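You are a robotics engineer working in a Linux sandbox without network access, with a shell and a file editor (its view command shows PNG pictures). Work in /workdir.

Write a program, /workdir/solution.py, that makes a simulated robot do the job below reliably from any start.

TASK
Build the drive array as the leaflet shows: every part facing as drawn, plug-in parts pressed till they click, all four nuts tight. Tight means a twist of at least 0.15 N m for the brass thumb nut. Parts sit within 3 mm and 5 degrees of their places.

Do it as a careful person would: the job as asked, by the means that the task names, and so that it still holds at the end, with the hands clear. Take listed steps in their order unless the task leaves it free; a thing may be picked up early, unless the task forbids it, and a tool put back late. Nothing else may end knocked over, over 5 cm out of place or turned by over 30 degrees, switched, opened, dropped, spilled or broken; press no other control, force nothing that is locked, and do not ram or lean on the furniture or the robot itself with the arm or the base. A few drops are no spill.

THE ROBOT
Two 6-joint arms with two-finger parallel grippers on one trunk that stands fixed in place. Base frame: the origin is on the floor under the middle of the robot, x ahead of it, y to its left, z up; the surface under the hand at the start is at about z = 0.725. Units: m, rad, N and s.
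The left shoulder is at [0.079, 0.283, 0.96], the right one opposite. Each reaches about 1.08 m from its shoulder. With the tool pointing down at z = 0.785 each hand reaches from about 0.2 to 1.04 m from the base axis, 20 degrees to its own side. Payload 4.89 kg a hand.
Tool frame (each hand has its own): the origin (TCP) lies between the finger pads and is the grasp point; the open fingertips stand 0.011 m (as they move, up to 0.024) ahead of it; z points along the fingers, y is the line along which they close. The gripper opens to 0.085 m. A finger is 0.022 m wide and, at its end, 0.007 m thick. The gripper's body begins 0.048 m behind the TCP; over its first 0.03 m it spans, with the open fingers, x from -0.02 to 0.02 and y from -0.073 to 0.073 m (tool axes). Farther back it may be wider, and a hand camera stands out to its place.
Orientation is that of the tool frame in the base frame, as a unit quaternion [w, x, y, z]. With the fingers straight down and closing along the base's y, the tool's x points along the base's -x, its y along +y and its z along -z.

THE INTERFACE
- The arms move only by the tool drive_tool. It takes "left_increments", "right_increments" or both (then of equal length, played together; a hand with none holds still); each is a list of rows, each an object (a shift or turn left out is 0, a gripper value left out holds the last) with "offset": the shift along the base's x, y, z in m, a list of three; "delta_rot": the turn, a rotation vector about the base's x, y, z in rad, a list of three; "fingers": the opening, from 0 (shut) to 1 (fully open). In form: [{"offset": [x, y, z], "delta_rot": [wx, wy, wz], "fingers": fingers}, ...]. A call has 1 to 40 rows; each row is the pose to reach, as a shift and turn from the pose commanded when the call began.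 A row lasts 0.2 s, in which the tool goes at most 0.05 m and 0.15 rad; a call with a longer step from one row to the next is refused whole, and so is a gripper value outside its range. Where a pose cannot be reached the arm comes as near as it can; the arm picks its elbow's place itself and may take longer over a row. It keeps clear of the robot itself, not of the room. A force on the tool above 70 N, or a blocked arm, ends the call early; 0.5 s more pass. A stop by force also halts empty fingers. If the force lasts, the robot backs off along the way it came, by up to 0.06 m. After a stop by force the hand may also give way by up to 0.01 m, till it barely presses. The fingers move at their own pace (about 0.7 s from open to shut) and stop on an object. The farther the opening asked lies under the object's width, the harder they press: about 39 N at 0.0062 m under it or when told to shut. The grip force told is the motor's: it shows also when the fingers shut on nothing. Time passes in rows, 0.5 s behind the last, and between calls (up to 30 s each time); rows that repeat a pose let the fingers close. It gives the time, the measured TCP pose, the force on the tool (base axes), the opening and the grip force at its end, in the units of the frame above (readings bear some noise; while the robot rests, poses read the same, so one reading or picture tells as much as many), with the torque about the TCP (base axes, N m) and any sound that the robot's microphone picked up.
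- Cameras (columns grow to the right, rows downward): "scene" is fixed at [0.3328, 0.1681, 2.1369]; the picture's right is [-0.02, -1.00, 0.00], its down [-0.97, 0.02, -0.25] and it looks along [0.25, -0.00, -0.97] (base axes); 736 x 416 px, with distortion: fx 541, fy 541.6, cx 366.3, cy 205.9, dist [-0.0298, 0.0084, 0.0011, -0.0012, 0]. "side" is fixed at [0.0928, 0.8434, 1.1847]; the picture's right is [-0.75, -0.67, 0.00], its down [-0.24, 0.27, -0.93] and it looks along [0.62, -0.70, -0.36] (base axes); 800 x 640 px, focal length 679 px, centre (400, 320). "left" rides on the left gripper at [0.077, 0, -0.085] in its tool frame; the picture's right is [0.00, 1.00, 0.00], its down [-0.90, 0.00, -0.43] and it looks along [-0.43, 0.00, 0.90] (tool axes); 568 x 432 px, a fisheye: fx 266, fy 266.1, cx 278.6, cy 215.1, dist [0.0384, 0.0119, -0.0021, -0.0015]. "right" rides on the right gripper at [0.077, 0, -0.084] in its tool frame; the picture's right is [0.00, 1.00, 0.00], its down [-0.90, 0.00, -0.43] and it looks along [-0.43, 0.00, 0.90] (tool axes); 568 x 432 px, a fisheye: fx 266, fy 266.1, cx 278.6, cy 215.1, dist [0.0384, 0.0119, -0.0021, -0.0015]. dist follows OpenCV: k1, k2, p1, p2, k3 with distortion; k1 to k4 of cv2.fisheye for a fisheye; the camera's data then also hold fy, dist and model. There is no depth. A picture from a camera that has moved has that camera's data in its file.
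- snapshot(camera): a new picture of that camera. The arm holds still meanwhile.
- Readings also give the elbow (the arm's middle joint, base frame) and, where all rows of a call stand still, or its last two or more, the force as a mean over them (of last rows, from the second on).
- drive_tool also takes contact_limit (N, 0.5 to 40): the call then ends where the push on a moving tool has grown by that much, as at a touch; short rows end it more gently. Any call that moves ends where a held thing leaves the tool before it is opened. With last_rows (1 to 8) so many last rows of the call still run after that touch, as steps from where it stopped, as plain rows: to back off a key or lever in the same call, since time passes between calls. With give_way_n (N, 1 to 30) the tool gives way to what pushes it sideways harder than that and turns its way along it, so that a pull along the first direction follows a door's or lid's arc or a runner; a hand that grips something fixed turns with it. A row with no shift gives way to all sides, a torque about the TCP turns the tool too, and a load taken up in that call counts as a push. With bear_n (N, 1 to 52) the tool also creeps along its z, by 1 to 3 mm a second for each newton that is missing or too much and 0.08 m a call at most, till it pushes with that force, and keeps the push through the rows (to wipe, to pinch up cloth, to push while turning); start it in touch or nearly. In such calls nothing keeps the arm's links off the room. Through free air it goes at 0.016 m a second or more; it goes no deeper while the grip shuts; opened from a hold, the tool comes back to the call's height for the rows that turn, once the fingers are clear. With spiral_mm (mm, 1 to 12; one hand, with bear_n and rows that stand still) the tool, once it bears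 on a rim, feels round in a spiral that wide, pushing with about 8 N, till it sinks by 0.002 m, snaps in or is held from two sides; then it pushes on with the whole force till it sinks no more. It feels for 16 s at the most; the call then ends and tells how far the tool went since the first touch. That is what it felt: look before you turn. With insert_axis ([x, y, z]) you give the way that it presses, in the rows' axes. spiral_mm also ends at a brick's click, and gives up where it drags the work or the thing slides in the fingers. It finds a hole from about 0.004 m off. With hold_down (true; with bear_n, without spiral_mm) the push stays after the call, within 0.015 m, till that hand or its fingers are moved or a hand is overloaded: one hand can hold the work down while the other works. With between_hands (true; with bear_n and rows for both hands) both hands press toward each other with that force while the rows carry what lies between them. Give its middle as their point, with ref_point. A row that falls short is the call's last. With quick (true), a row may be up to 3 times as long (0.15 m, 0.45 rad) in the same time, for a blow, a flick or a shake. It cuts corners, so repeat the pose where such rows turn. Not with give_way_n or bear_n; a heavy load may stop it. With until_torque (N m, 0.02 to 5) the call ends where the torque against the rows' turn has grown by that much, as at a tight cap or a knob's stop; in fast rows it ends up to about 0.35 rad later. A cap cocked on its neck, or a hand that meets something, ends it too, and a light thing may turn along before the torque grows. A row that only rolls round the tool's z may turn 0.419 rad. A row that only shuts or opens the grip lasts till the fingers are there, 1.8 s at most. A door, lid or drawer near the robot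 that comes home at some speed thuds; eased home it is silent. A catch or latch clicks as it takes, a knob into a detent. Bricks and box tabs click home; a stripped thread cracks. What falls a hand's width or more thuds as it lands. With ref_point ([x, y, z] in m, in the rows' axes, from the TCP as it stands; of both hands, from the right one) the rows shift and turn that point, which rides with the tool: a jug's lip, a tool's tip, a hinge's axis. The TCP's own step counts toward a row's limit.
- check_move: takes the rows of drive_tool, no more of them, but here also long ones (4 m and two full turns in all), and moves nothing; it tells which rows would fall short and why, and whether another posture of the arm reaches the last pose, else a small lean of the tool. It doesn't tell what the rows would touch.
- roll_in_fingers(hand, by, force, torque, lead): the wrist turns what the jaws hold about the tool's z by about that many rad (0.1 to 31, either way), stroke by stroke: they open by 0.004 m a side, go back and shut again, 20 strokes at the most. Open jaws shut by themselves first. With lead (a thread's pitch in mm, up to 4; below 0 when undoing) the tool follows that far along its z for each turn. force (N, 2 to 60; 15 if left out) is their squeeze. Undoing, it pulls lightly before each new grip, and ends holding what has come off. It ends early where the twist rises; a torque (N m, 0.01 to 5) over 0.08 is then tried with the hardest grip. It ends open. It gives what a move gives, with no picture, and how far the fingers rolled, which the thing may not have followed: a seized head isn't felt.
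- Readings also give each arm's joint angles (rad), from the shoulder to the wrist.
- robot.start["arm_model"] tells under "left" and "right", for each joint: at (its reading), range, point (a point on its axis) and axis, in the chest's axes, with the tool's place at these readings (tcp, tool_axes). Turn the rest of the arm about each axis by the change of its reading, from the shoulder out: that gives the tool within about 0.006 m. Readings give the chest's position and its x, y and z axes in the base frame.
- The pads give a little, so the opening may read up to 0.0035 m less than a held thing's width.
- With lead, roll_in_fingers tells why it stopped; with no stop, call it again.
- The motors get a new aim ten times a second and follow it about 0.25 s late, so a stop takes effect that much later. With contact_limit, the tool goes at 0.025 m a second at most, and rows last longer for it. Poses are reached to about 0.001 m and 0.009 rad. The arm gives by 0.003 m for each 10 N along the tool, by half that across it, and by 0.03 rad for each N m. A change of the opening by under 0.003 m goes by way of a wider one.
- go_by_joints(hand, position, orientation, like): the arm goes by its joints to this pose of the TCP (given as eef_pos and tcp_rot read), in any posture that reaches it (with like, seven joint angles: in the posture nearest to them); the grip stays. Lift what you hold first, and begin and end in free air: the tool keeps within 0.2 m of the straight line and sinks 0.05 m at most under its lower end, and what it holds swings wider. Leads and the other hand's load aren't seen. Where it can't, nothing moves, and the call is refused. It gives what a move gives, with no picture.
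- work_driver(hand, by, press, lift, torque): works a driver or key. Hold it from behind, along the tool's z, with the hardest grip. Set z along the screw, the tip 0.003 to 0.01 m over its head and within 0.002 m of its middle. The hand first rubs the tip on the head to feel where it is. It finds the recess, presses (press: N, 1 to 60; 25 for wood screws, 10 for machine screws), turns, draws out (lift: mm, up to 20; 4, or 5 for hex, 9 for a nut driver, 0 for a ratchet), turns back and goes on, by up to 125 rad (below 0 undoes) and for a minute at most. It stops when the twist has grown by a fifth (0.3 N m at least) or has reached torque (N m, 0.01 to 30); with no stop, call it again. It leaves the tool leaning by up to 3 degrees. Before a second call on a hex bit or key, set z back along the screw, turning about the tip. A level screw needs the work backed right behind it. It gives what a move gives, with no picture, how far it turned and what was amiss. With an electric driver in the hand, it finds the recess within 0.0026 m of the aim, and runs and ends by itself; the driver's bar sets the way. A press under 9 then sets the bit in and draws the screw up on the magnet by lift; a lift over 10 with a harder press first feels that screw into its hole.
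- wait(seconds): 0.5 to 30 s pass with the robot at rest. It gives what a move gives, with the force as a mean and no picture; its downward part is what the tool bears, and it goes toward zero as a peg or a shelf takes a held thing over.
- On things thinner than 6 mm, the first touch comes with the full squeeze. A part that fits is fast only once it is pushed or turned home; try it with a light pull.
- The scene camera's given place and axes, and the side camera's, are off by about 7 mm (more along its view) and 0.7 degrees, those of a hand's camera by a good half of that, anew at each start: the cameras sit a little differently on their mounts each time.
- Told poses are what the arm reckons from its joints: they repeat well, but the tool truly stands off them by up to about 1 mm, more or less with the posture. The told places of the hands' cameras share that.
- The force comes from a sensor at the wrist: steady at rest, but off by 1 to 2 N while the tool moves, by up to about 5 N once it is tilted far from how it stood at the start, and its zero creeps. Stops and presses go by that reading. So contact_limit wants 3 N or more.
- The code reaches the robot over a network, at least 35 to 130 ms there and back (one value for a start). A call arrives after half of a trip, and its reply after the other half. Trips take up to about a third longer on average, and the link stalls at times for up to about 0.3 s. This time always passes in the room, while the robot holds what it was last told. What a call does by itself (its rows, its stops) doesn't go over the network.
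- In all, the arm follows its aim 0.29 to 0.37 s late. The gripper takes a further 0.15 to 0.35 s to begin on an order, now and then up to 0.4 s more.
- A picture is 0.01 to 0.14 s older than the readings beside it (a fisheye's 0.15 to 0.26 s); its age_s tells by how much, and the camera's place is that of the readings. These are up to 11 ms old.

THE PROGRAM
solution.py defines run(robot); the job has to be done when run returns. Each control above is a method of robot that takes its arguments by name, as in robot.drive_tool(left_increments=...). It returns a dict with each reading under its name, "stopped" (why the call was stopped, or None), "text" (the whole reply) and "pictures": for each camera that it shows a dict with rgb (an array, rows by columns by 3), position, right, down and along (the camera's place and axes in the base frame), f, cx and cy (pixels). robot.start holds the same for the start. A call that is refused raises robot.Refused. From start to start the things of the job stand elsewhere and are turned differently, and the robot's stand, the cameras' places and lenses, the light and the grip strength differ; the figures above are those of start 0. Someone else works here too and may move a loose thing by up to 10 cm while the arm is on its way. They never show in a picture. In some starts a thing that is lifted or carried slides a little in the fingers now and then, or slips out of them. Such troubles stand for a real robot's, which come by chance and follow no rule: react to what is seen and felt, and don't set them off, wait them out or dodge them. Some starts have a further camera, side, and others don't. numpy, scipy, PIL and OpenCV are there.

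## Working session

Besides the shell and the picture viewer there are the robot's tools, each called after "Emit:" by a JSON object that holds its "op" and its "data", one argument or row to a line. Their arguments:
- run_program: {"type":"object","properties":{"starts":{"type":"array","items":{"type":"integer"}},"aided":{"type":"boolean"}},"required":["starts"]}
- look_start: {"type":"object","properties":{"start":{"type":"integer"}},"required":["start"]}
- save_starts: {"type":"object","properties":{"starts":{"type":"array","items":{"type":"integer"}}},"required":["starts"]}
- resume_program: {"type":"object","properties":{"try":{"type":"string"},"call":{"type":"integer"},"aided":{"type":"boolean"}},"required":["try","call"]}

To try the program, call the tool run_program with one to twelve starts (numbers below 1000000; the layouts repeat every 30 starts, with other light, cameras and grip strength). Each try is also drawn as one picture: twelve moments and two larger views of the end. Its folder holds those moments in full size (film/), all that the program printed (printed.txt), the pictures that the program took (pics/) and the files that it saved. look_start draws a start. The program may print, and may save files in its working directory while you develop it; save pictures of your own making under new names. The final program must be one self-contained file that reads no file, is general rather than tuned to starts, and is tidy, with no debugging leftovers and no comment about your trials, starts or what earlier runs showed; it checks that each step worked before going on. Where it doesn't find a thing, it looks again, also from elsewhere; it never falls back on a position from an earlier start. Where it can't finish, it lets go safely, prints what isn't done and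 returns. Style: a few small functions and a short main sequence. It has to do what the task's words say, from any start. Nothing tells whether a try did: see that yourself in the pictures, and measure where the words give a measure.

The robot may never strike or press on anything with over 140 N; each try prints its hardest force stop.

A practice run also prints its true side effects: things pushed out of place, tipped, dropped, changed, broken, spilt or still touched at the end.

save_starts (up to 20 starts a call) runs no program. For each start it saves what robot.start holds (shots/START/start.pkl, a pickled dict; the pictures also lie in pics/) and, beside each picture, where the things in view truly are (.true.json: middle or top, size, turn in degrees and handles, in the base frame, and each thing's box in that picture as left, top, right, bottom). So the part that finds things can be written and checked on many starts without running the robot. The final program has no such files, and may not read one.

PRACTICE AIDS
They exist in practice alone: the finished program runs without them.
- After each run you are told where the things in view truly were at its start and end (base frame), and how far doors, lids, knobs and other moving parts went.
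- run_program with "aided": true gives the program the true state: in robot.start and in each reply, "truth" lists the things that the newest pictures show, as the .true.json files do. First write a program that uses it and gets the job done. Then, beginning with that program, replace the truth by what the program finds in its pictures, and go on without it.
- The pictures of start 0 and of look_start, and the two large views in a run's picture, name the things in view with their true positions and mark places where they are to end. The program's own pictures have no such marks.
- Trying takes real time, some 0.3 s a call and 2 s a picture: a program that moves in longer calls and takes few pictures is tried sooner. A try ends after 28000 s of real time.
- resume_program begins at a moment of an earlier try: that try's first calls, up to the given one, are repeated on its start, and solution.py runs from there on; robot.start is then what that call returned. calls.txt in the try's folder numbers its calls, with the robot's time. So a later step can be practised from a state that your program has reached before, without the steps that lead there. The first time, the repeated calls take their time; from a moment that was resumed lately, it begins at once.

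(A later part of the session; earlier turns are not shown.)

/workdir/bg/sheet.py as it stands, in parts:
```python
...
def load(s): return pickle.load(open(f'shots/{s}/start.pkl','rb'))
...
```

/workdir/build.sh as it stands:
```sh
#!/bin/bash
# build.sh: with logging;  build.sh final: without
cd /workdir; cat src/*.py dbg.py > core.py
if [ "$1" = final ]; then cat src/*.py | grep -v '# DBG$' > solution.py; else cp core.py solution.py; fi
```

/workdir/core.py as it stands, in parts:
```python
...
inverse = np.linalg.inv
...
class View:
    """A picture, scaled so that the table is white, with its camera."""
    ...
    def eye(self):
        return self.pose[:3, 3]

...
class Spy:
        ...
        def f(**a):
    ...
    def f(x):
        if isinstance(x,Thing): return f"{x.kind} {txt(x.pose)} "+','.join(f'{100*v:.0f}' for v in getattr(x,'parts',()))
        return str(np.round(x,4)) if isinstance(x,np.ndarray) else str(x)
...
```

Emit:
{"op": "run_program", "data": {
  "starts": [270,273,279,282,285,289,291,293,295,297,298,299]
}}

```text
start 270: the program ran to its end; ended at 1706 s after 427 calls; force stops 0; side effects: none; picture: runs/019_start270/film.png
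truly, at the start (base frame, m): cooling fan middle [0.64, -0.174, 0.755], turned -168.0 degrees; cooling fan middle [0.996, -0.143, 0.755], turned 102.0 degrees; dust filter middle [0.9, -0.1, 0.761], turned -90.0 degrees; top plate middle [0.785, 0.382, 0.739], turned -6.0 degrees; backup battery middle [0.62, 0.064, 0.735], turned -170.0 degrees; memory module middle [0.784, -0.059, 0.748], turned -90.0 degrees; memory module middle [0.784, -0.141, 0.748], turned -90.0 degrees; copper heat sink middle [0.673, 0.122, 0.737], turned 135.0 degrees; boot stick middle [0.82, -0.142, 0.753], turned -90.0 degrees; controller card middle [0.818, -0.062, 0.76], turned -90.0 degrees; array drive middle [0.695, -0.02, 0.783], turned -92.0 degrees; array drive middle [0.694, -0.048, 0.783], turned -92.0 degrees; array drive middle [0.693, -0.076, 0.783], turned -92.0 degrees; array drive middle [0.692, -0.104, 0.783], turned -92.0 degrees; brass thumb nut middle [0.612, 0.26, 0.732], turned 173.0 degrees; brass thumb nut middle [0.618, 0.301, 0.732], turned -83.0 degrees
truly, at the end (base frame, m): cooling fan middle [0.846, 0.224, 0.779], turned -90.0 degrees; cooling fan middle [0.846, 0.155, 0.779], turned -90.0 degrees; dust filter middle [0.73, 0.196, 0.777], turned -90.0 degrees; top plate middle [0.797, 0.159, 0.875], turned -90.0 degrees; backup battery middle [0.86, 0.092, 0.759], turned -90.0 degrees; memory module middle [0.77, 0.095, 0.766], turned -90.0 degrees; memory module middle [0.791, 0.095, 0.766], turned -90.0 degrees; copper heat sink middle [0.824, 0.092, 0.763], turned 90.0 degrees; boot stick middle [0.727, 0.095, 0.771], turned -91.0 degrees; controller card middle [0.746, 0.095, 0.778], turned -90.0 degrees; array drive middle [0.784, 0.241,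 0.803], turned -90.0 degrees; array drive middle [0.784, 0.213, 0.803], turned -90.0 degrees; array drive middle [0.784, 0.185, 0.803], turned -90.0 degrees; array drive middle [0.784, 0.157, 0.803], turned -90.0 degrees; brass thumb nut middle [0.867, 0.052, 0.871], turned -34.0 degrees; brass thumb nut middle [0.725, 0.053, 0.871], turned 25.0 degrees

start 273: the program ran to its end; ended at 1730 s after 454 calls; force stops 0; side effects: none; picture: runs/019_start273/film.png
truly, at the start (base frame, m): cooling fan middle [0.875, -0.003, 0.755], turned 7.0 degrees; cooling fan middle [0.951, -0.136, 0.755], turned -104.0 degrees; dust filter middle [0.9, -0.1, 0.761], turned -90.0 degrees; top plate middle [0.758, 0.458, 0.739], turned -92.0 degrees; backup battery middle [0.671, 0.233, 0.735], turned 50.0 degrees; memory module middle [0.784, -0.059, 0.748], turned -90.0 degrees; memory module middle [0.784, -0.141, 0.748], turned -90.0 degrees; copper heat sink middle [0.625, 0.127, 0.737], turned 170.0 degrees; boot stick middle [0.82, -0.142, 0.753], turned -90.0 degrees; controller card middle [0.818, -0.062, 0.76], turned -90.0 degrees; array drive middle [0.694, -0.1, 0.783], turned -107.0 degrees; array drive middle [0.686, -0.127, 0.783], turned -107.0 degrees; array drive middle [0.677, -0.154, 0.783], turned -107.0 degrees; array drive middle [0.669, -0.181, 0.783], turned -107.0 degrees; brass thumb nut middle [0.702, 0.291, 0.732], turned 123.0 degrees; brass thumb nut middle [0.695, 0.129, 0.732], turned -41.0 degrees
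truly, at the end (base frame, m): cooling fan middle [0.858, 0.237, 0.779], turned -93.0 degrees; cooling fan middle [0.854, 0.168, 0.779], turned -93.0 degrees; dust filter middle [0.74, 0.215, 0.777], turned -93.0 degrees; top plate middle [0.805, 0.174, 0.875], turned 87.0 degrees; backup battery middle [0.865, 0.105, 0.759], turned -93.0 degrees; memory module middle [0.796, 0.11, 0.766], turned -93.0 degrees; memory module middle [0.775, 0.111, 0.766], turned -93.0 degrees; copper heat sink middle [0.829, 0.106, 0.763], turned 87.0 degrees; boot stick middle [0.732, 0.113, 0.769], turned -92.0 degrees; controller card middle [0.75, 0.112, 0.778], turned -93.0 degrees; array drive middle [0.796, 0.256, 0.803], turned -93.0 degrees; array drive middle [0.795, 0.228, 0.803], turned -93.0 degrees; array drive middle [0.793, 0.2, 0.803], turned -93.0 degrees; array drive middle [0.792, 0.172, 0.803], turned -93.0 degrees; brass thumb nut middle [0.738, 0.283, 0.871], turned 76.0 degrees; brass thumb nut middle [0.87, 0.064, 0.871], turned -139.0 degrees

start 279: the program ran to its end; ended at 1699 s after 436 calls; force stops 0; side effects: none; picture: runs/019_start279/film.png
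truly, at the start (base frame, m): cooling fan middle [1.058, -0.218, 0.755], turned -166.0 degrees; cooling fan middle [0.638, -0.298, 0.755], turned -126.0 degrees; dust filter middle [0.9, -0.2, 0.761], turned -90.0 degrees; top plate middle [0.762, 0.369, 0.739], turned 2.0 degrees; backup battery middle [0.665, -0.014, 0.735], turned 100.0 degrees; memory module middle [0.784, -0.159, 0.748], turned -90.0 degrees; memory module middle [0.784, -0.241, 0.748], turned -90.0 degrees; copper heat sink middle [0.682, 0.15, 0.737], turned 103.0 degrees; boot stick middle [0.82, -0.242, 0.753], turned -90.0 degrees; controller card middle [0.818, -0.162, 0.76], turned -90.0 degrees; array drive middle [0.705, -0.105, 0.783], turned -91.0 degrees; array drive middle [0.704, -0.133, 0.783], turned -91.0 degrees; array drive middle [0.704, -0.161, 0.783], turned -91.0 degrees; array drive middle [0.703, -0.189, 0.783], turned -91.0 degrees; brass thumb nut middle [0.773, 0.201, 0.732], turned 64.0 degrees; brass thumb nut middle [0.696, 0.095, 0.732], turned 37.0 degrees
truly, at the end (base frame, m): cooling fan middle [0.855, 0.04, 0.779], turned -89.0 degrees; cooling fan middle [0.854, 0.109, 0.779], turned -89.0 degrees; dust filter middle [0.739, 0.079, 0.777], turned -89.0 degrees; top plate middle [0.805, 0.042, 0.875], turned -89.0 degrees; backup battery middle [0.871, -0.022, 0.759], turned -89.0 degrees; memory module middle [0.781, -0.022, 0.766], turned -89.0 degrees; memory module middle [0.802, -0.022, 0.766], turned -89.0 degrees; copper heat sink middle [0.835, -0.023, 0.763], turned 91.0 degrees; boot stick middle [0.738, -0.023, 0.771], turned -89.0 degrees; controller card middle [0.756, -0.023, 0.778], turned -89.0 degrees; array drive middle [0.792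, 0.124, 0.803], turned -89.0 degrees; array drive middle [0.792, 0.096, 0.803], turned -89.0 degrees; array drive middle [0.793, 0.068, 0.803], turned -89.0 degrees; array drive middle [0.793, 0.04, 0.803], turned -89.0 degrees; brass thumb nut middle [0.737, -0.065, 0.871], turned -157.0 degrees; brass thumb nut middle [0.879, -0.062, 0.871], turned -52.0 degrees
Trouble: the memory module has caught on its seat.

start 282: the program ran to its end; ended at 1725 s after 444 calls; force stops 0; side effects: none; picture: runs/019_start282/film.png
truly, at the start (base frame, m): cooling fan middle [0.866, -0.112, 0.763], turned -102.0 degrees; cooling fan middle [0.734, -0.006, 0.755], turned 176.0 degrees; dust filter middle [0.895, -0.158, 0.761], turned -102.0 degrees; top plate middle [0.806, 0.472, 0.739], turned 74.0 degrees; backup battery middle [0.622, 0.016, 0.735], turned -11.0 degrees; memory module middle [0.79, -0.093, 0.748], turned -102.0 degrees; memory module middle [0.773, -0.173, 0.748], turned -102.0 degrees; copper heat sink middle [0.669, 0.143, 0.737], turned 56.0 degrees; boot stick middle [0.808, -0.182, 0.753], turned -102.0 degrees; controller card middle [0.823, -0.103, 0.76], turned -102.0 degrees; array drive middle [0.651, -0.092, 0.783], turned -72.0 degrees; array drive middle [0.66, -0.119, 0.783], turned -72.0 degrees; array drive middle [0.668, -0.146, 0.783], turned -72.0 degrees; array drive middle [0.677, -0.172, 0.783], turned -72.0 degrees; brass thumb nut middle [0.653, 0.521, 0.732], turned 164.0 degrees; brass thumb nut middle [0.628, 0.417, 0.732], turned -176.0 degrees
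truly, at the end (base frame, m): cooling fan middle [0.845, 0.156, 0.779], turned -90.0 degrees; cooling fan middle [0.845, 0.225, 0.779], turned -90.0 degrees; dust filter middle [0.73, 0.198, 0.777], turned -90.0 degrees; top plate middle [0.796, 0.16, 0.875], turned -90.0 degrees; backup battery middle [0.859, 0.093, 0.759], turned -90.0 degrees; memory module middle [0.79, 0.096, 0.766], turned -90.0 degrees; memory module middle [0.769, 0.096, 0.766], turned -90.0 degrees; copper heat sink middle [0.823, 0.094, 0.763], turned -90.0 degrees; boot stick middle [0.726, 0.096, 0.77], turned -90.0 degrees; controller card middle [0.744, 0.096, 0.778], turned -90.0 degrees; array drive middle [0.784, 0.242, 0.803], turned -90.0 degrees; array drive middle [0.784, 0.214, 0.803], turned -90.0 degrees; array drive middle [0.783, 0.186, 0.803], turned -90.0 degrees; array drive middle [0.783, 0.158, 0.803], turned -90.0 degrees; brass thumb nut middle [0.867, 0.265, 0.871], turned -145.0 degrees; brass thumb nut middle [0.724, 0.054, 0.871], turned -154.0 degrees
Trouble: the memory module has caught on its seat.

start 285: the program ran to its end; ended at 1645 s after 397 calls; force stops 0; side effects: none; picture: runs/019_start285/film.png
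truly, at the start (base frame, m): cooling fan middle [0.679, 0.15, 0.755], turned -160.0 degrees; cooling fan middle [0.658, -0.145, 0.755], turned -148.0 degrees; dust filter middle [0.897, 0.033, 0.761], turned -81.0 degrees; top plate middle [0.815, 0.491, 0.739], turned 1.0 degrees; backup battery middle [0.686, 0.274, 0.735], turned 29.0 degrees; memory module middle [0.776, 0.056, 0.748], turned -81.0 degrees; memory module middle [0.789, -0.025, 0.748], turned -81.0 degrees; copper heat sink middle [0.635, 0.392, 0.737], turned 53.0 degrees; boot stick middle [0.824, -0.021, 0.753], turned -81.0 degrees; controller card middle [0.81, 0.058, 0.76], turned -81.0 degrees; array drive middle [0.668, 0.052, 0.783], turned -76.0 degrees; array drive middle [0.675, 0.025, 0.783], turned -76.0 degrees; array drive middle [0.682, -0.002, 0.783], turned -76.0 degrees; array drive middle [0.689, -0.03, 0.783], turned -76.0 degrees; brass thumb nut middle [0.599, 0.496, 0.732], turned 140.0 degrees; brass thumb nut middle [0.603, 0.244, 0.732], turned 138.0 degrees
truly, at the end (base frame, m): cooling fan middle [0.865, 0.246, 0.779], turned -90.0 degrees; cooling fan middle [0.865, 0.315, 0.779], turned -90.0 degrees; dust filter middle [0.749, 0.287, 0.777], turned -90.0 degrees; top plate middle [0.816, 0.249, 0.875], turned -90.0 degrees; backup battery middle [0.879, 0.184, 0.759], turned -90.0 degrees; memory module middle [0.81, 0.186, 0.766], turned -90.0 degrees; memory module middle [0.79, 0.186, 0.766], turned -90.0 degrees; copper heat sink middle [0.843, 0.184, 0.763], turned 90.0 degrees; boot stick middle [0.746, 0.185, 0.77], turned -90.0 degrees; controller card middle [0.764, 0.185, 0.778], turned -90.0 degrees; array drive middle [0.803, 0.332, 0.803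], turned -90.0 degrees; array drive middle [0.803, 0.304, 0.803], turned -90.0 degrees; array drive middle [0.803, 0.276, 0.803], turned -90.0 degrees; array drive middle [0.803, 0.248, 0.803], turned -90.0 degrees; brass thumb nut middle [0.744, 0.143, 0.871], turned 51.0 degrees; brass thumb nut middle [0.886, 0.144, 0.871], turned 46.0 degrees
Trouble: the battery was not where it had been.

start 289: the program ran to its end; ended at 1806 s after 470 calls; force stops 0; side effects: none; picture: runs/019_start289/film.png
truly, at the start (base frame, m): cooling fan middle [0.877, -0.326, 0.755], turned -21.0 degrees; cooling fan middle [0.684, -0.063, 0.755], turned 35.0 degrees; dust filter middle [0.954, -0.169, 0.761], turned -84.0 degrees; top plate middle [0.845, 0.303, 0.739], turned -1.0 degrees; backup battery middle [0.772, -0.131, 0.735], turned -81.0 degrees; memory module middle [0.834, -0.14, 0.748], turned -84.0 degrees; memory module middle [0.842, -0.221, 0.748], turned -84.0 degrees; copper heat sink middle [0.716, 0.042, 0.737], turned -21.0 degrees; boot stick middle [0.878, -0.219, 0.753], turned -84.0 degrees; controller card middle [0.868, -0.139, 0.76], turned -84.0 degrees; array drive middle [0.738, -0.205, 0.783], turned -86.0 degrees; array drive middle [0.74, -0.233, 0.783], turned -86.0 degrees; array drive middle [0.742, -0.261, 0.783], turned -86.0 degrees; array drive middle [0.744, -0.289, 0.783], turned -86.0 degrees; brass thumb nut middle [0.652, 0.21, 0.732], turned -5.0 degrees; brass thumb nut middle [0.714, 0.148, 0.732], turned 22.0 degrees
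truly, at the end (base frame, m): cooling fan middle [0.845, 0.048, 0.779], turned -89.0 degrees; cooling fan middle [0.844, 0.117, 0.779], turned -89.0 degrees; dust filter middle [0.729, 0.088, 0.777], turned -89.0 degrees; top plate middle [0.796, 0.05, 0.875], turned -89.0 degrees; backup battery middle [0.86, -0.014, 0.759], turned -89.0 degrees; memory module middle [0.791, -0.013, 0.766], turned -89.0 degrees; memory module middle [0.77, -0.013, 0.766], turned -89.0 degrees; copper heat sink middle [0.824, -0.014, 0.763], turned 91.0 degrees; boot stick middle [0.727, -0.014, 0.769], turned -89.0 degrees; controller card middle [0.746, -0.014, 0.778], turned -89.0 degrees; array drive middle [0.782, 0.133, 0.803], turned -89.0 degrees; array drive middle [0.782, 0.105, 0.803], turned -89.0 degrees; array drive middle [0.783, 0.077, 0.803], turned -89.0 degrees; array drive middle [0.783, 0.049, 0.803], turned -89.0 degrees; brass thumb nut middle [0.726, -0.056, 0.871], turned -63.0 degrees; brass thumb nut middle [0.723, 0.156, 0.871], turned -82.0 degrees
Trouble: the nut was not where it had been.

start 291: the program ran to its end; ended at 1643 s after 493 calls; force stops 0; side effects: arr drive on the floor; picture: runs/019_start291/film.png
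truly, at the start (base frame, m): cooling fan middle [0.933, -0.207, 0.755], turned -23.0 degrees; cooling fan middle [0.705, -0.234, 0.755], turned -94.0 degrees; dust filter middle [0.879, -0.079, 0.761], turned -95.0 degrees; top plate middle [0.799, 0.466, 0.739], turned -168.0 degrees; backup battery middle [0.633, 0.185, 0.735], turned -63.0 degrees; memory module middle [0.767, -0.027, 0.748], turned -95.0 degrees; memory module middle [0.76, -0.109, 0.748], turned -95.0 degrees; copper heat sink middle [0.704, 0.32, 0.737], turned -27.0 degrees; boot stick middle [0.796, -0.113, 0.753], turned -95.0 degrees; controller card middle [0.801, -0.033, 0.76], turned -95.0 degrees; array drive middle [0.663, 0.044, 0.783], turned -86.0 degrees; array drive middle [0.665, 0.016, 0.783], turned -86.0 degrees; array drive middle [0.667, -0.012, 0.783], turned -86.0 degrees; array drive middle [0.669, -0.04, 0.783], turned -86.0 degrees; brass thumb nut middle [0.624, 0.258, 0.732], turned 33.0 degrees; brass thumb nut middle [0.626, 0.361, 0.732], turned -17.0 degrees
truly, at the end (base frame, m): cooling fan middle [0.844, 0.154, 0.779], turned -91.0 degrees; cooling fan middle [0.845, 0.223, 0.779], turned -91.0 degrees; dust filter middle [0.729, 0.196, 0.777], turned -91.0 degrees; top plate middle [0.799, 0.466, 0.739], turned -168.0 degrees; backup battery middle [0.858, 0.091, 0.759], turned -91.0 degrees; memory module middle [0.768, 0.094, 0.766], turned -91.0 degrees; memory module middle [0.789, 0.094, 0.766], turned -91.0 degrees; copper heat sink middle [0.822, 0.091, 0.763], turned 89.0 degrees; boot stick middle [0.725, 0.095, 0.77], turned -91.0 degrees; controller card middle [0.743, 0.094, 0.778], turned -91.0 degrees; array drive middle [0.784, 0.24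, 0.803], turned -90.0 degrees; array drive middle [0.783, 0.212, 0.803], turned -91.0 degrees; array drive middle [0.416, -0.045, 0.005], turned 94.0 degrees; array drive middle [0.783, 0.184, 0.803], turned -91.0 degrees; brass thumb nut middle [0.624, 0.258, 0.732], turned 33.0 degrees; brass thumb nut middle [0.626, 0.361, 0.732], turned -17.0 degrees
Trouble: the drive slipped out of the fingers.
Trouble: the left arm was stopped: stopped in row 3 (left hand): the held thing left the tool; the commanded pose is now the measured one.
Trouble: the drive slipped out of the fingers.
Trouble: the drive is not found.
Trouble: the drive was not where it had been.
Trouble: the drive was not where it had been.
Trouble: the drive is not found.
Trouble: the drive cannot be brought to its seat.
Not fitted: drive, top plate, nut, nut, nut, nut

start 293: the program ran to its end; ended at 1653 s after 425 calls; force stops 0; side effects: none; picture: runs/019_start293/film.png
truly, at the start (base frame, m): cooling fan middle [0.999, -0.196, 0.755], turned -175.0 degrees; cooling fan middle [0.703, -0.175, 0.755], turned -21.0 degrees; dust filter middle [0.9, -0.024, 0.761], turned -91.0 degrees; top plate middle [0.825, 0.445, 0.739], turned 0.0 degrees; backup battery middle [0.669, 0.184, 0.735], turned 148.0 degrees; memory module middle [0.785, 0.02, 0.748], turned -91.0 degrees; memory module middle [0.783, -0.062, 0.748], turned -91.0 degrees; copper heat sink middle [0.652, 0.361, 0.737], turned -165.0 degrees; boot stick middle [0.819, -0.064, 0.753], turned -91.0 degrees; controller card middle [0.818, 0.016, 0.76], turned -91.0 degrees; array drive middle [0.674, 0.043, 0.783], turned -98.0 degrees; array drive middle [0.67, 0.015, 0.783], turned -98.0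 degrees; array drive middle [0.666, -0.012, 0.783], turned -98.0 degrees; array drive middle [0.662, -0.04, 0.783], turned -98.0 degrees; brass thumb nut middle [0.643, 0.493, 0.732], turned -157.0 degrees; brass thumb nut middle [0.68, 0.292, 0.732], turned 6.0 degrees
truly, at the end (base frame, m): cooling fan middle [0.864, 0.197, 0.779], turned -90.0 degrees; cooling fan middle [0.864, 0.266, 0.779], turned -90.0 degrees; dust filter middle [0.749, 0.238, 0.777], turned -90.0 degrees; top plate middle [0.815, 0.199, 0.875], turned -90.0 degrees; backup battery middle [0.879, 0.134, 0.759], turned -90.0 degrees; memory module middle [0.81, 0.136, 0.766], turned -90.0 degrees; memory module middle [0.789, 0.136, 0.766], turned -90.0 degrees; copper heat sink middle [0.843, 0.134, 0.763], turned -90.0 degrees; boot stick middle [0.746, 0.135, 0.77], turned -90.0 degrees; controller card middle [0.765, 0.135, 0.781], turned -90.0 degrees; array drive middle [0.802, 0.282, 0.803], turned -90.0 degrees; array drive middle [0.802, 0.254, 0.803], turned -90.0 degrees; array drive middle [0.803, 0.226, 0.803], turned -90.0 degrees; array drive middle [0.803, 0.198, 0.803], turned -90.0 degrees; brass thumb nut middle [0.885, 0.306, 0.871], turned 152.0 degrees; brass thumb nut middle [0.743, 0.305, 0.871], turned -55.0 degrees

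start 295: the program ran to its end; ended at 1889 s after 490 calls; force stops 0; side effects: none; picture: runs/019_start295/film.png
truly, at the start (base frame, m): cooling fan middle [0.694, -0.211, 0.755], turned -6.0 degrees; cooling fan middle [0.973, -0.236, 0.755], turned -6.0 degrees; dust filter middle [0.911, -0.099, 0.761], turned -91.0 degrees; top plate middle [0.778, 0.435, 0.739], turned 25.0 degrees; backup battery middle [0.609, 0.34, 0.735], turned 75.0 degrees; memory module middle [0.796, -0.056, 0.748], turned -91.0 degrees; memory module middle [0.794, -0.137, 0.748], turned -91.0 degrees; copper heat sink middle [0.615, 0.119, 0.737], turned -18.0 degrees; boot stick middle [0.83, -0.139, 0.753], turned -91.0 degrees; controller card middle [0.829, -0.059, 0.76], turned -91.0 degrees; array drive middle [0.654, -0.053, 0.783], turned -80.0 degrees; array drive middle [0.659, -0.081, 0.783], turned -80.0 degrees; array drive middle [0.663, -0.108, 0.783], turned -80.0 degrees; array drive middle [0.668, -0.136, 0.783], turned -80.0 degrees; brass thumb nut middle [0.681, 0.101, 0.732], turned 53.0 degrees; brass thumb nut middle [0.671, 0.17, 0.732], turned 74.0 degrees
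truly, at the end (base frame, m): cooling fan middle [0.845, 0.223, 0.779], turned -91.0 degrees; cooling fan middle [0.845, 0.154, 0.779], turned -91.0 degrees; dust filter middle [0.729, 0.197, 0.777], turned -91.0 degrees; top plate middle [0.795, 0.158, 0.875], turned -91.0 degrees; backup battery middle [0.858, 0.091, 0.759], turned -90.0 degrees; memory module middle [0.789, 0.094, 0.766], turned -91.0 degrees; memory module middle [0.768, 0.094, 0.766], turned -91.0 degrees; copper heat sink middle [0.822, 0.092, 0.763], turned 89.0 degrees; boot stick middle [0.725, 0.095, 0.77], turned -91.0 degrees; controller card middle [0.743, 0.095, 0.778], turned -91.0 degrees; array drive middle [0.784, 0.24, 0.803], turned -91.0 degrees; array drive middle [0.783, 0.212, 0.803], turned -90.0 degrees; array drive middle [0.783, 0.184, 0.803], turned -91.0 degrees; array drive middle [0.783, 0.156, 0.803], turned -90.0 degrees; brass thumb nut middle [0.725, 0.265, 0.871], turned 23.0 degrees; brass thumb nut middle [0.865, 0.051, 0.871], turned -96.0 degrees
Trouble: the fan does not go in.
Trouble: the nut was not where it had been.

start 297: the program ran to its end; ended at 1308 s after 381 calls; force stops 0; side effects: none; picture: runs/019_start297/film.png
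truly, at the start (base frame, m): cooling fan middle [0.768, -0.227, 0.755], turned -56.0 degrees; cooling fan middle [0.652, 0.04, 0.755], turned 22.0 degrees; dust filter middle [0.9, -0.1, 0.761], turned -90.0 degrees; top plate middle [0.802, 0.396, 0.739], turned 179.0 degrees; backup battery middle [0.703, -0.201, 0.735], turned -118.0 degrees; memory module middle [0.784, -0.059, 0.748], turned -90.0 degrees; memory module middle [0.784, -0.141, 0.748], turned -90.0 degrees; copper heat sink middle [0.632, 0.434, 0.737], turned 46.0 degrees; boot stick middle [0.82, -0.142, 0.753], turned -90.0 degrees; controller card middle [0.818, -0.062, 0.76], turned -90.0 degrees; array drive middle [0.648, -0.046, 0.783], turned -95.0 degrees; array drive middle [0.646, -0.074, 0.783], turned -95.0 degrees; array drive middle [0.643, -0.102, 0.783], turned -95.0 degrees; array drive middle [0.641, -0.13, 0.783], turned -95.0 degrees; brass thumb nut middle [0.611, 0.358, 0.732], turned 175.0 degrees; brass thumb nut middle [0.67, 0.197, 0.732], turned 43.0 degrees
truly, at the end (base frame, m): cooling fan middle [0.845, 0.157, 0.779], turned -91.0 degrees; cooling fan middle [0.846, 0.225, 0.779], turned -90.0 degrees; dust filter middle [0.73, 0.198, 0.777], turned -90.0 degrees; top plate middle [0.802, 0.396, 0.739], turned 179.0 degrees; backup battery middle [0.859, 0.093, 0.759], turned -90.0 degrees; memory module middle [0.789, 0.096, 0.766], turned -90.0 degrees; memory module middle [0.769, 0.096, 0.766], turned -90.0 degrees; copper heat sink middle [0.823, 0.093, 0.763], turned -91.0 degrees; boot stick middle [0.726, 0.096, 0.77], turned -91.0 degrees; controller card middle [0.744, 0.096, 0.778], turned -90.0 degrees; array drive middle [0.784, 0.242,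 0.803], turned -90.0 degrees; array drive middle [0.799, 0.029, 0.75], turned -79.0 degrees; array drive middle [0.643, -0.102, 0.783], turned -95.0 degrees; array drive middle [0.64, -0.13, 0.783], turned -95.0 degrees; brass thumb nut middle [0.611, 0.358, 0.732], turned 175.0 degrees; brass thumb nut middle [0.67, 0.197, 0.732], turned 43.0 degrees
Trouble: the drive slipped out of the fingers.
Trouble: the drive is not found.
Trouble: the drive is not found.
Trouble: the drive is not found.
Trouble: the drive is not found.
Not fitted: drive, drive, drive, top plate, nut, nut, nut, nut

start 298: the program ran to its end; ended at 993 s after 372 calls; force stops 0; side effects: none; picture: runs/019_start298/film.png
truly, at the start (base frame, m): cooling fan middle [0.929, -0.224, 0.763], turned -10.0 degrees; cooling fan middle [1.084, -0.207, 0.755], turned 94.0 degrees; dust filter middle [0.989, -0.141, 0.761], turned -87.0 degrees; top plate middle [0.925, 0.345, 0.739], turned 0.0 degrees; backup battery middle [0.717, 0.224, 0.735], turned 128.0 degrees; memory module middle [0.871, -0.107, 0.748], turned -87.0 degrees; memory module middle [0.876, -0.189, 0.748], turned -87.0 degrees; copper heat sink middle [0.788, 0.217, 0.737], turned -144.0 degrees; boot stick middle [0.912, -0.187, 0.753], turned -87.0 degrees; controller card middle [0.905, -0.108, 0.76], turned -87.0 degrees; array drive middle [0.735, -0.081, 0.783], turned -89.0 degrees; array drive middle [0.735, -0.109, 0.783], turned -89.0 degrees; array drive middle [0.736, -0.137, 0.783], turned -89.0 degrees; array drive middle [0.736, -0.165, 0.783], turned -89.0 degrees; brass thumb nut middle [0.861, 0.465, 0.732], turned 45.0 degrees; brass thumb nut middle [0.768, 0.49, 0.732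], turned -178.0 degrees
truly, at the end (base frame, m): cooling fan middle [0.93, -0.218, 0.763], turned -10.0 degrees; cooling fan middle [1.084, -0.207, 0.755], turned 94.0 degrees; dust filter middle [0.99, -0.136, 0.761], turned -87.0 degrees; top plate middle [0.925, 0.345, 0.739], turned 0.0 degrees; backup battery middle [0.849, 0.015, 0.759], turned -90.0 degrees; memory module middle [0.78, 0.017, 0.766], turned -90.0 degrees; memory module middle [0.759, 0.017, 0.766], turned -90.0 degrees; copper heat sink middle [0.813, 0.015, 0.763], turned 90.0 degrees; boot stick middle [0.716, 0.017, 0.771], turned -90.0 degrees; controller card middle [0.905, -0.102, 0.76], turned -87.0 degrees; array drive middle [0.735, -0.081, 0.783], turned -89.0 degrees; array drive middle [0.735, -0.109, 0.783], turned -89.0 degrees; array drive middle [0.736, -0.137, 0.783], turned -89.0 degrees; array drive middle [0.736, -0.165, 0.783], turned -89.0 degrees; brass thumb nut middle [0.861, 0.465, 0.732], turned 45.0 degrees; brass thumb nut middle [0.768, 0.49, 0.732], turned -178.0 degrees
Trouble: the fingers missed the controller card.
Trouble: the fingers missed the controller card.
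Trouble: the fingers missed the controller card.
Trouble: the controller card needs another grip.
Trouble: the fingers missed the controller card.
Trouble: the fingers missed the controller card.
Trouble: the fingers missed the controller card.
Trouble: the fingers missed the controller card.
Trouble: the fingers missed the controller card.
Trouble: the fingers missed the controller card.
Trouble: the fingers missed the controller card.
Trouble: the fingers missed the controller card.
Not fitted: controller card, fan, fan, dust filter, drive, drive, drive, drive, top plate, nut, nut, nut, nut

start 299: the program ran to its end; ended at 1674 s after 418 calls; force stops 0; side effects: none; picture: runs/019_start299/film.png
truly, at the start (base frame, m): cooling fan middle [0.647, -0.03, 0.755], turned 90.0 degrees; cooling fan middle [0.873, -0.36, 0.755], turned 116.0 degrees; dust filter middle [0.905, -0.17, 0.761], turned -90.0 degrees; top plate middle [0.825, 0.295, 0.739], turned 0.0 degrees; backup battery middle [0.654, -0.32, 0.735], turned 129.0 degrees; memory module middle [0.789, -0.129, 0.748], turned -90.0 degrees; memory module middle [0.789, -0.211, 0.748], turned -90.0 degrees; copper heat sink middle [0.625, 0.192, 0.737], turned 40.0 degrees; boot stick middle [0.825, -0.212, 0.753], turned -90.0 degrees; controller card middle [0.822, -0.132, 0.76], turned -90.0 degrees; array drive middle [0.665, -0.124, 0.783], turned -80.0 degrees; array drive middle [0.67, -0.151, 0.783], turned -80.0 degrees; array drive middle [0.675, -0.179, 0.783], turned -80.0 degrees; array drive middle [0.68, -0.206, 0.783], turned -80.0 degrees; brass thumb nut middle [0.667, 0.336, 0.732], turned 77.0 degrees; brass thumb nut middle [0.659, 0.265, 0.732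], turned -42.0 degrees
truly, at the end (base frame, m): cooling fan middle [0.846, 0.118, 0.779], turned -90.0 degrees; cooling fan middle [0.846, 0.049, 0.779], turned -90.0 degrees; dust filter middle [0.73, 0.089, 0.777], turned -90.0 degrees; top plate middle [0.797, 0.052, 0.875], turned -90.0 degrees; backup battery middle [0.86, -0.014, 0.759], turned -89.0 degrees; memory module middle [0.791, -0.013, 0.766], turned -89.0 degrees; memory module middle [0.77, -0.013, 0.766], turned -89.0 degrees; copper heat sink middle [0.824, -0.014, 0.763], turned -90.0 degrees; boot stick middle [0.727, -0.013, 0.77], turned -90.0 degrees; controller card middle [0.746, -0.013, 0.778], turned -90.0 degrees; array drive middle [0.784, 0.133, 0.803], turned -90.0 degrees; array drive middle [0.784, 0.105, 0.803], turned -90.0 degrees; array drive middle [0.784, 0.077, 0.803], turned -90.0 degrees; array drive middle [0.784, 0.049, 0.803], turned -90.0 degrees; brass thumb nut middle [0.726, -0.055, 0.871], turned -55.0 degrees; brass thumb nut middle [0.867, 0.158, 0.871], turned -136.0 degrees
Trouble: the fan needs another grip.
```

```bash
cd /workdir; ls runs/019_start298; ls runs/019_start298/pics | tr '\n' ' ' | sed 's/[0-9]*_[a-z]*.json//g' | cut -c1-1500; echo; head -3 runs/019_start298/calls.txt; cat runs/019_start298/pics/$(ls runs/019_start298/pics | grep json | tail -1) | head -c 700; cat dv.py | head -40
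```

```text
calls.txt
film
film.png
pics
printed.txt
solution.py
 000_left.png  000_right.png  000_scene.png  000_side.png  004_scene.png  007_right.png  010_right.png  012_right.png  016_right.png  019_right.png  021_right.png  023_right.png  027_left.png  030_left.png  034_left.png  037_left.png  039_left.png  042_left.png  044_left.png  047_left.png  049_left.png  052_left.png  054_left.png  057_left.png  061_left.png  064_left.png  066_left.png  079_left.png  081_left.png  094_left.png  097_left.png  108_left.png  110_left.png  118_left.png  122_right.png  124_right.png  131_right.png  134_right.png  142_right.png  144_right.png  150_right.png  153_right.png  166_right.png  168_right.png  173_right.png  176_right.png  189_left.png  191_left.png  198_left.png  201_left.png  210_right.png  212_right.png  218_right.png  221_right.png  231_left.png  233_left.png  238_left.png  241_left.png  244_left.png  248_left.png  251_left.png  256_left.png  258_left.png  261_left.png  265_left.png  267_left.png  273_left.png  275_left.png  279_left.png  284_right.png  289_left.png  291_left.png  297_left.png  299_left.png  302_left.png  305_left.png  307_left.png  313_left.png  315_left.png  318_left.png  322_left.png  325_left.png  330_left.png  332_left.png  335_left.png  338_left.png  340_left.png  346_left.png  348_left.png  351_left.png  355_left.png  357_left.png  363_left.png  365_left.png  368_left.png  371_left.png  373_left.png  379_left.png  381_left.png  384_left.png  388_left.png  390_left.png  395_left.png  398_left.png  401_left.png  40

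1 3.1 s drive_tool
2 5.8 s drive_tool
3 5.9 s snapshot
{"position": [0.9194, -0.0142, 0.9981], "right": [0.075, -0.9972, -0.0039], "down": [-0.8993, -0.0694, 0.4319], "along": [-0.431, -0.0289, -0.9019], "f": 266.0, "cx": 278.6, "cy": 215.1, "fy": 266.1, "dist": [0.0384, 0.0119, -0.0021, -0.0015], "model": "fisheye", "age_s": 0.211}from core import *
import pickle, show
def overlay(view,things,others=(),s=3,pad=25,box=None):
    im=cv2.resize(show.gam((view.image[...,::-1]*215).clip(0,255),.65),None,fx=s,fy=s,interpolation=cv2.INTER_CUBIC); P=[]
    for t in things:
        e=Edges(view,t,[o for o in [*things,*others] if o is not t])
        if not len(e.local): continue
        px=view.project(carry(t.pose,e.local)); off,st=e.nearest(t.pose,3); P.append(px)
        for p,o,q in zip(px,off,st): cv2.circle(im,tuple(np.rint((p+.5)*s-.5).astype(int)),1 if s>2 else 0,(0,255,255) if abs(o)<1.2 and q>.35 else (0,0,255),-1)
    if box is None:
        P=np.vstack(P) if P else np.array([[0,0],[568,432]]); box=(*np.maximum(P.min(0)-pad,0),*(P.max(0)+pad))
    x0,y0,x1,y1=[int(v*s) for v in box]; im=im[y0:y1,x0:x1]
    return np.ascontiguousarray(im[::-1,::-1] if view.fisheye else im)
def handview(p,opening=0.085,mount=np.eye(4)):
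    v=View(p,mount); c=np.eye(4); c[:3,:3]=np.array([[0,1,0],[-.9026,0,-.4305],[-.4305,0,.9026]]).T; c[:3,3]=[.0765,0,-.084]
    v.hands=[Thing('hand',v.pose@inverse(c),shape=gripper(opening))]; return v
def P(x,y,yaw,z=TABLE): return pose_of((x,y,z),(0,0,np.radians(yaw)))
def txt(t): 
    r=Rotation.from_matrix(t.pose[:3,:3]).as_euler('ZYX',degrees=True)
    return f"{t.kind} {np.round(t.pose[:3,3]*1000,1)} {np.round(r,2)}"
def runview(p):
    v=View(p,p['mount'],[Thing('hand',p['tool'],shape=gripper(round(p['opening'],3)))]); return v
def runthings(p): return [Thing(*t) for t in p['things']]
def raw(view,thing,s=3,pad=15,g=.65):
    c=carry(thing.pose,thing.model.middle+np.array(list(itertools.product((-.5,.5),repeat=3)))*thing.model.size); px=view.project(c)
    x0,y0=np.maximum(px.min(0)-pad,0).astype(int); x1,y1=(px.max(0)+pad).astype(int)
    im=show.gam((view.image[y0:y1,x0:x1,::-1]*215).clip(0,255),g)
    return np.ascontiguousarray(cv2.resize(im,None,fx=s,fy=s,interpolation=cv2.INTER_CUBIC)[::-1,::-1])
```

View /workdir/runs/019_start298/film.png

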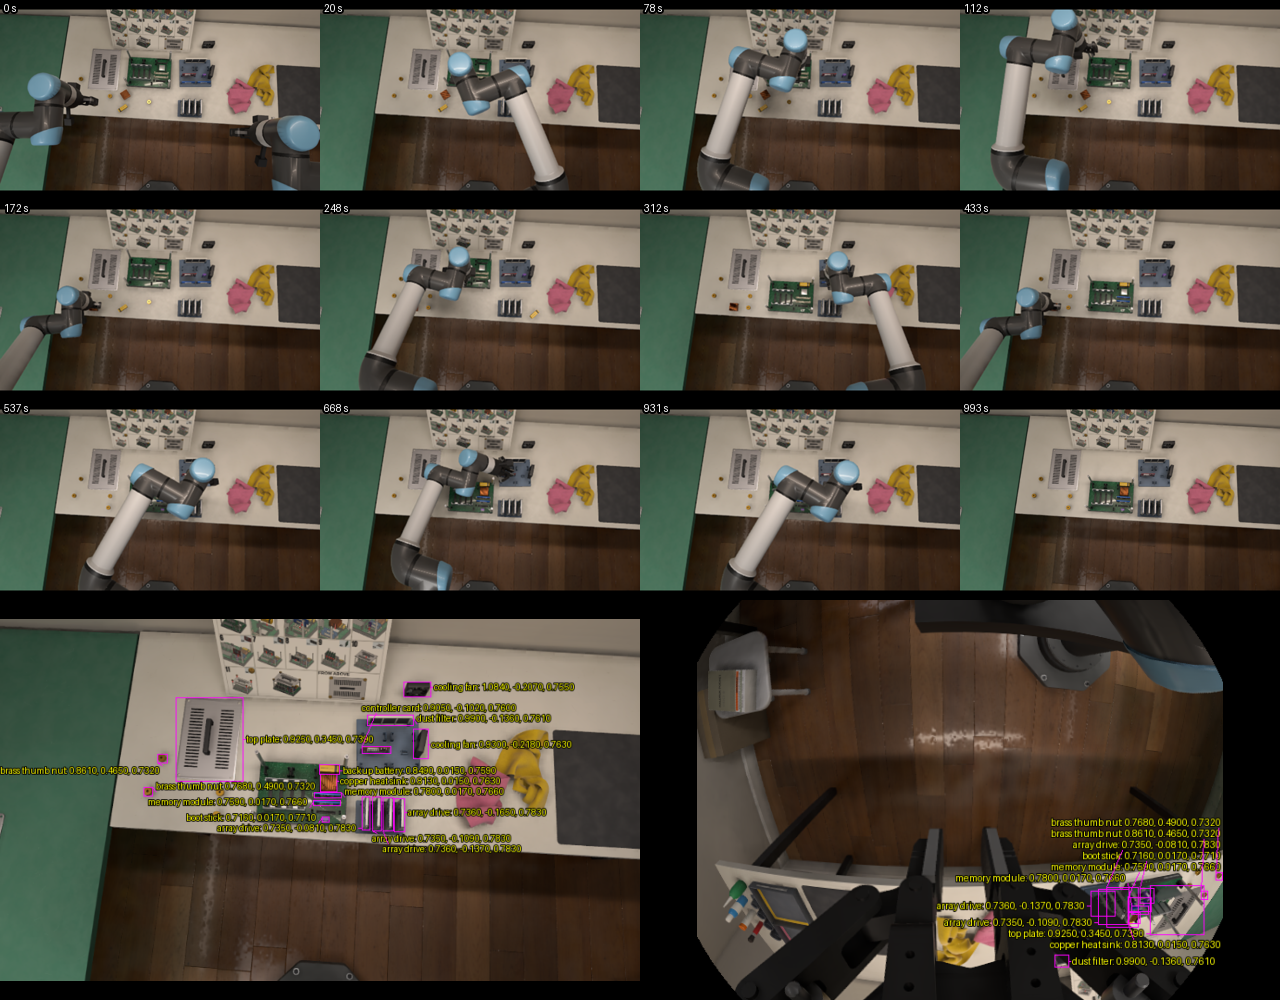

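View /workdir/runs/019_start297/film.png

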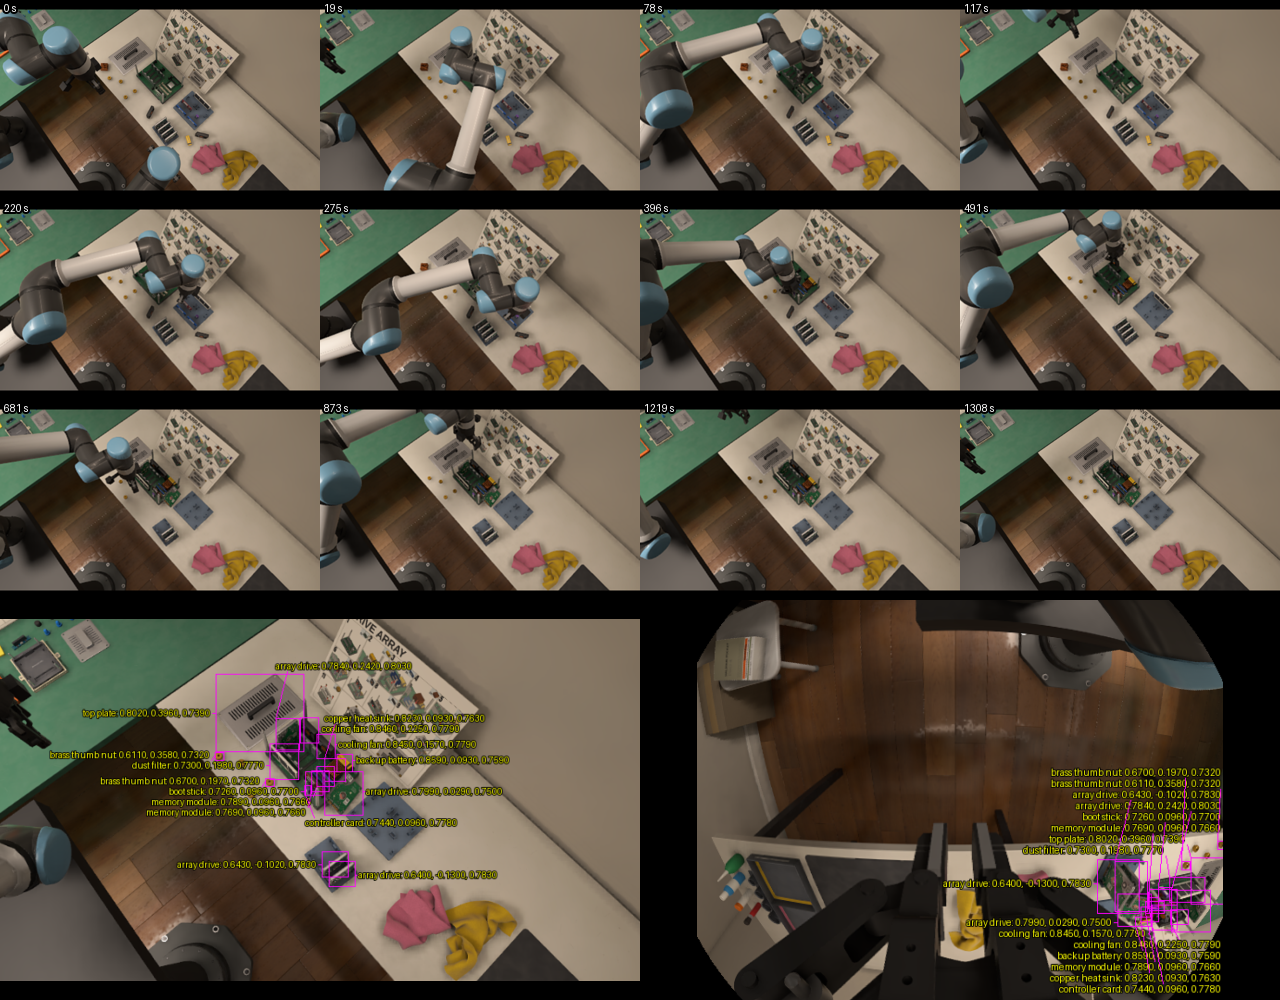

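```bash
cd /workdir && export OMP_NUM_THREADS=1 OPENBLAS_NUM_THREADS=1 && ./build.sh >/dev/null; cat > fr.py <<'E'
"""pictures of a final-build run"""
import json,glob
from dv import *
import core
def pics(d):
    F=sorted(f for f in glob.glob(f'runs/{d}/pics/*.png') if not f.split('/')[-1].startswith('000'))
    C=[l.split() for l in open(f'runs/{d}/calls.txt')]; S=[int(c[0]) for c in C if c[-1]=='snapshot']
    return dict(zip(S,F)),C
def pic(f):
    p=json.load(open(f[:-3]+'json')); p['rgb']=cv2.imread(f)[...,::-1]; return p
CAM=np.eye(4); CAM[:3,:3]=np.array([[0,1,0],[-.9026,0,-.4305],[-.4305,0,.9026]]).T; CAM[:3,3]=[.0765,0,-.0845]
def tool(f): return View(pic(f)).told@inverse(CAM)
def show_calls(d,a,b):
    P_,C=pics(d); o=[]
    for k in range(a-1,b):
        n=int(C[k][0]); dt=float(C[k][1])-float(C[k-1][1])
        if n in P_:
            t=tool(P_[n]); o.append(f"\n#{n} {P_[n].split('/')[-1][:-4]} {np.rint(t[:3,3]*1000)} z{t[:3,2].round(2)}")
        else: o.append(f'{C[k][-1][0]}{dt:.1f}')
    print(' '.join(o))
E
python - <<'E'
from fr import *
show_calls('019_start298',195,275)
P_,C=pics('019_start298')
ims=[cv2.imread(f'runs/019_start298/pics/{n}_left.png')[::-1,::-1] for n in (231,233,251,267)]
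cv2.imwrite('v/a.png',np.vstack([np.hstack(ims[:2]),np.hstack(ims[2:])]))
E
```

```text
#195 231_left [ 910. -108.  920.] z[ 0.05 -0.72 -0.69] d2.1 
#197 233_left [ 910. -109.  830.] z[ 0.04 -0.71 -0.7 ] d4.2 d0.9 d2.5 d4.5 
#202 238_left [ 774. -119.  923.] z[-0.  0. -1.] d3.7 
#204 241_left [ 791. -100.  914.] z[-0. -0. -1.] d5.1 d4.1 
#207 244_left [842. -21. 914.] z[-0.  0. -1.] d8.5 d5.3 d5.1 
#211 248_left [ 909. -110.  915.] z[ 0.04 -0.71 -0.7 ] d2.0 
#213 251_left [ 909. -110.  831.] z[ 0.04 -0.72 -0.69] d3.2 d0.9 d2.5 d5.1 
#218 256_left [ 767. -128.  923.] z[-0.  0. -1.] d3.7 
#220 258_left [ 786. -108.  914.] z[ 0. -0. -1.] d5.1 d3.5 
#223 261_left [841. -21. 914.] z[-0.  0. -1.] d7.1 d4.7 
#226 265_left [ 909. -109.  914.] z[ 0.04 -0.71 -0.7 ] d2.2 
#228 267_left [ 909. -108.  831.] z[ 0.05 -0.72 -0.69] d4.2 d0.9 d2.5 d6.3 d0.9 
#234 273_left [ 776. -116.  924.] z[-0. -0. -1.] d2.8 
#236 275_left [ 791. -103.  913.] z[ 0. -0. -1.] d5.1 d3.7 
#239 279_left [846. -14. 913.] z[ 0. -0. -1.] d6.6 d5.4 d1.5 d4.6 
#244 284_right [ 892. -129.  926.] z[ 0.01 -0.2  -0.98] d1.5 d5.0 d5.4 d0.9 
#249 289_left [ 910. -107.  915.] z[ 0.05 -0.71 -0.7 ] d2.0 
#251 291_left [ 909. -109.  831.] z[ 0.04 -0.71 -0.7 ] d3.5 d0.9 d2.5 d5.9 
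#256 297_left [ 785. -103.  924.] z[ 0.01 -0.   -1.  ] d3.3 
#258 299_left [ 788. -107.  914.] z[-0. -0. -1.] d5.1 d3.7 
#261 302_left [844. -18. 914.] z[-0.    0.01 -1.  ] d5.4 d4.7 
#264 305_left [ 909. -108.  914.] z[ 0.05 -0.72 -0.7 ] d2.0 
#266 307_left [ 908. -107.  830.] z[ 0.04 -0.72 -0.7 ] d3.7 d0.9 d2.5 d4.5 
#271 313_left [791. -95. 923.] z[ 0.  0. -1.] d3.2 
#273 315_left [ 780. -117.  914.] z[-0. -0. -1.] d5.2 d3.7
```

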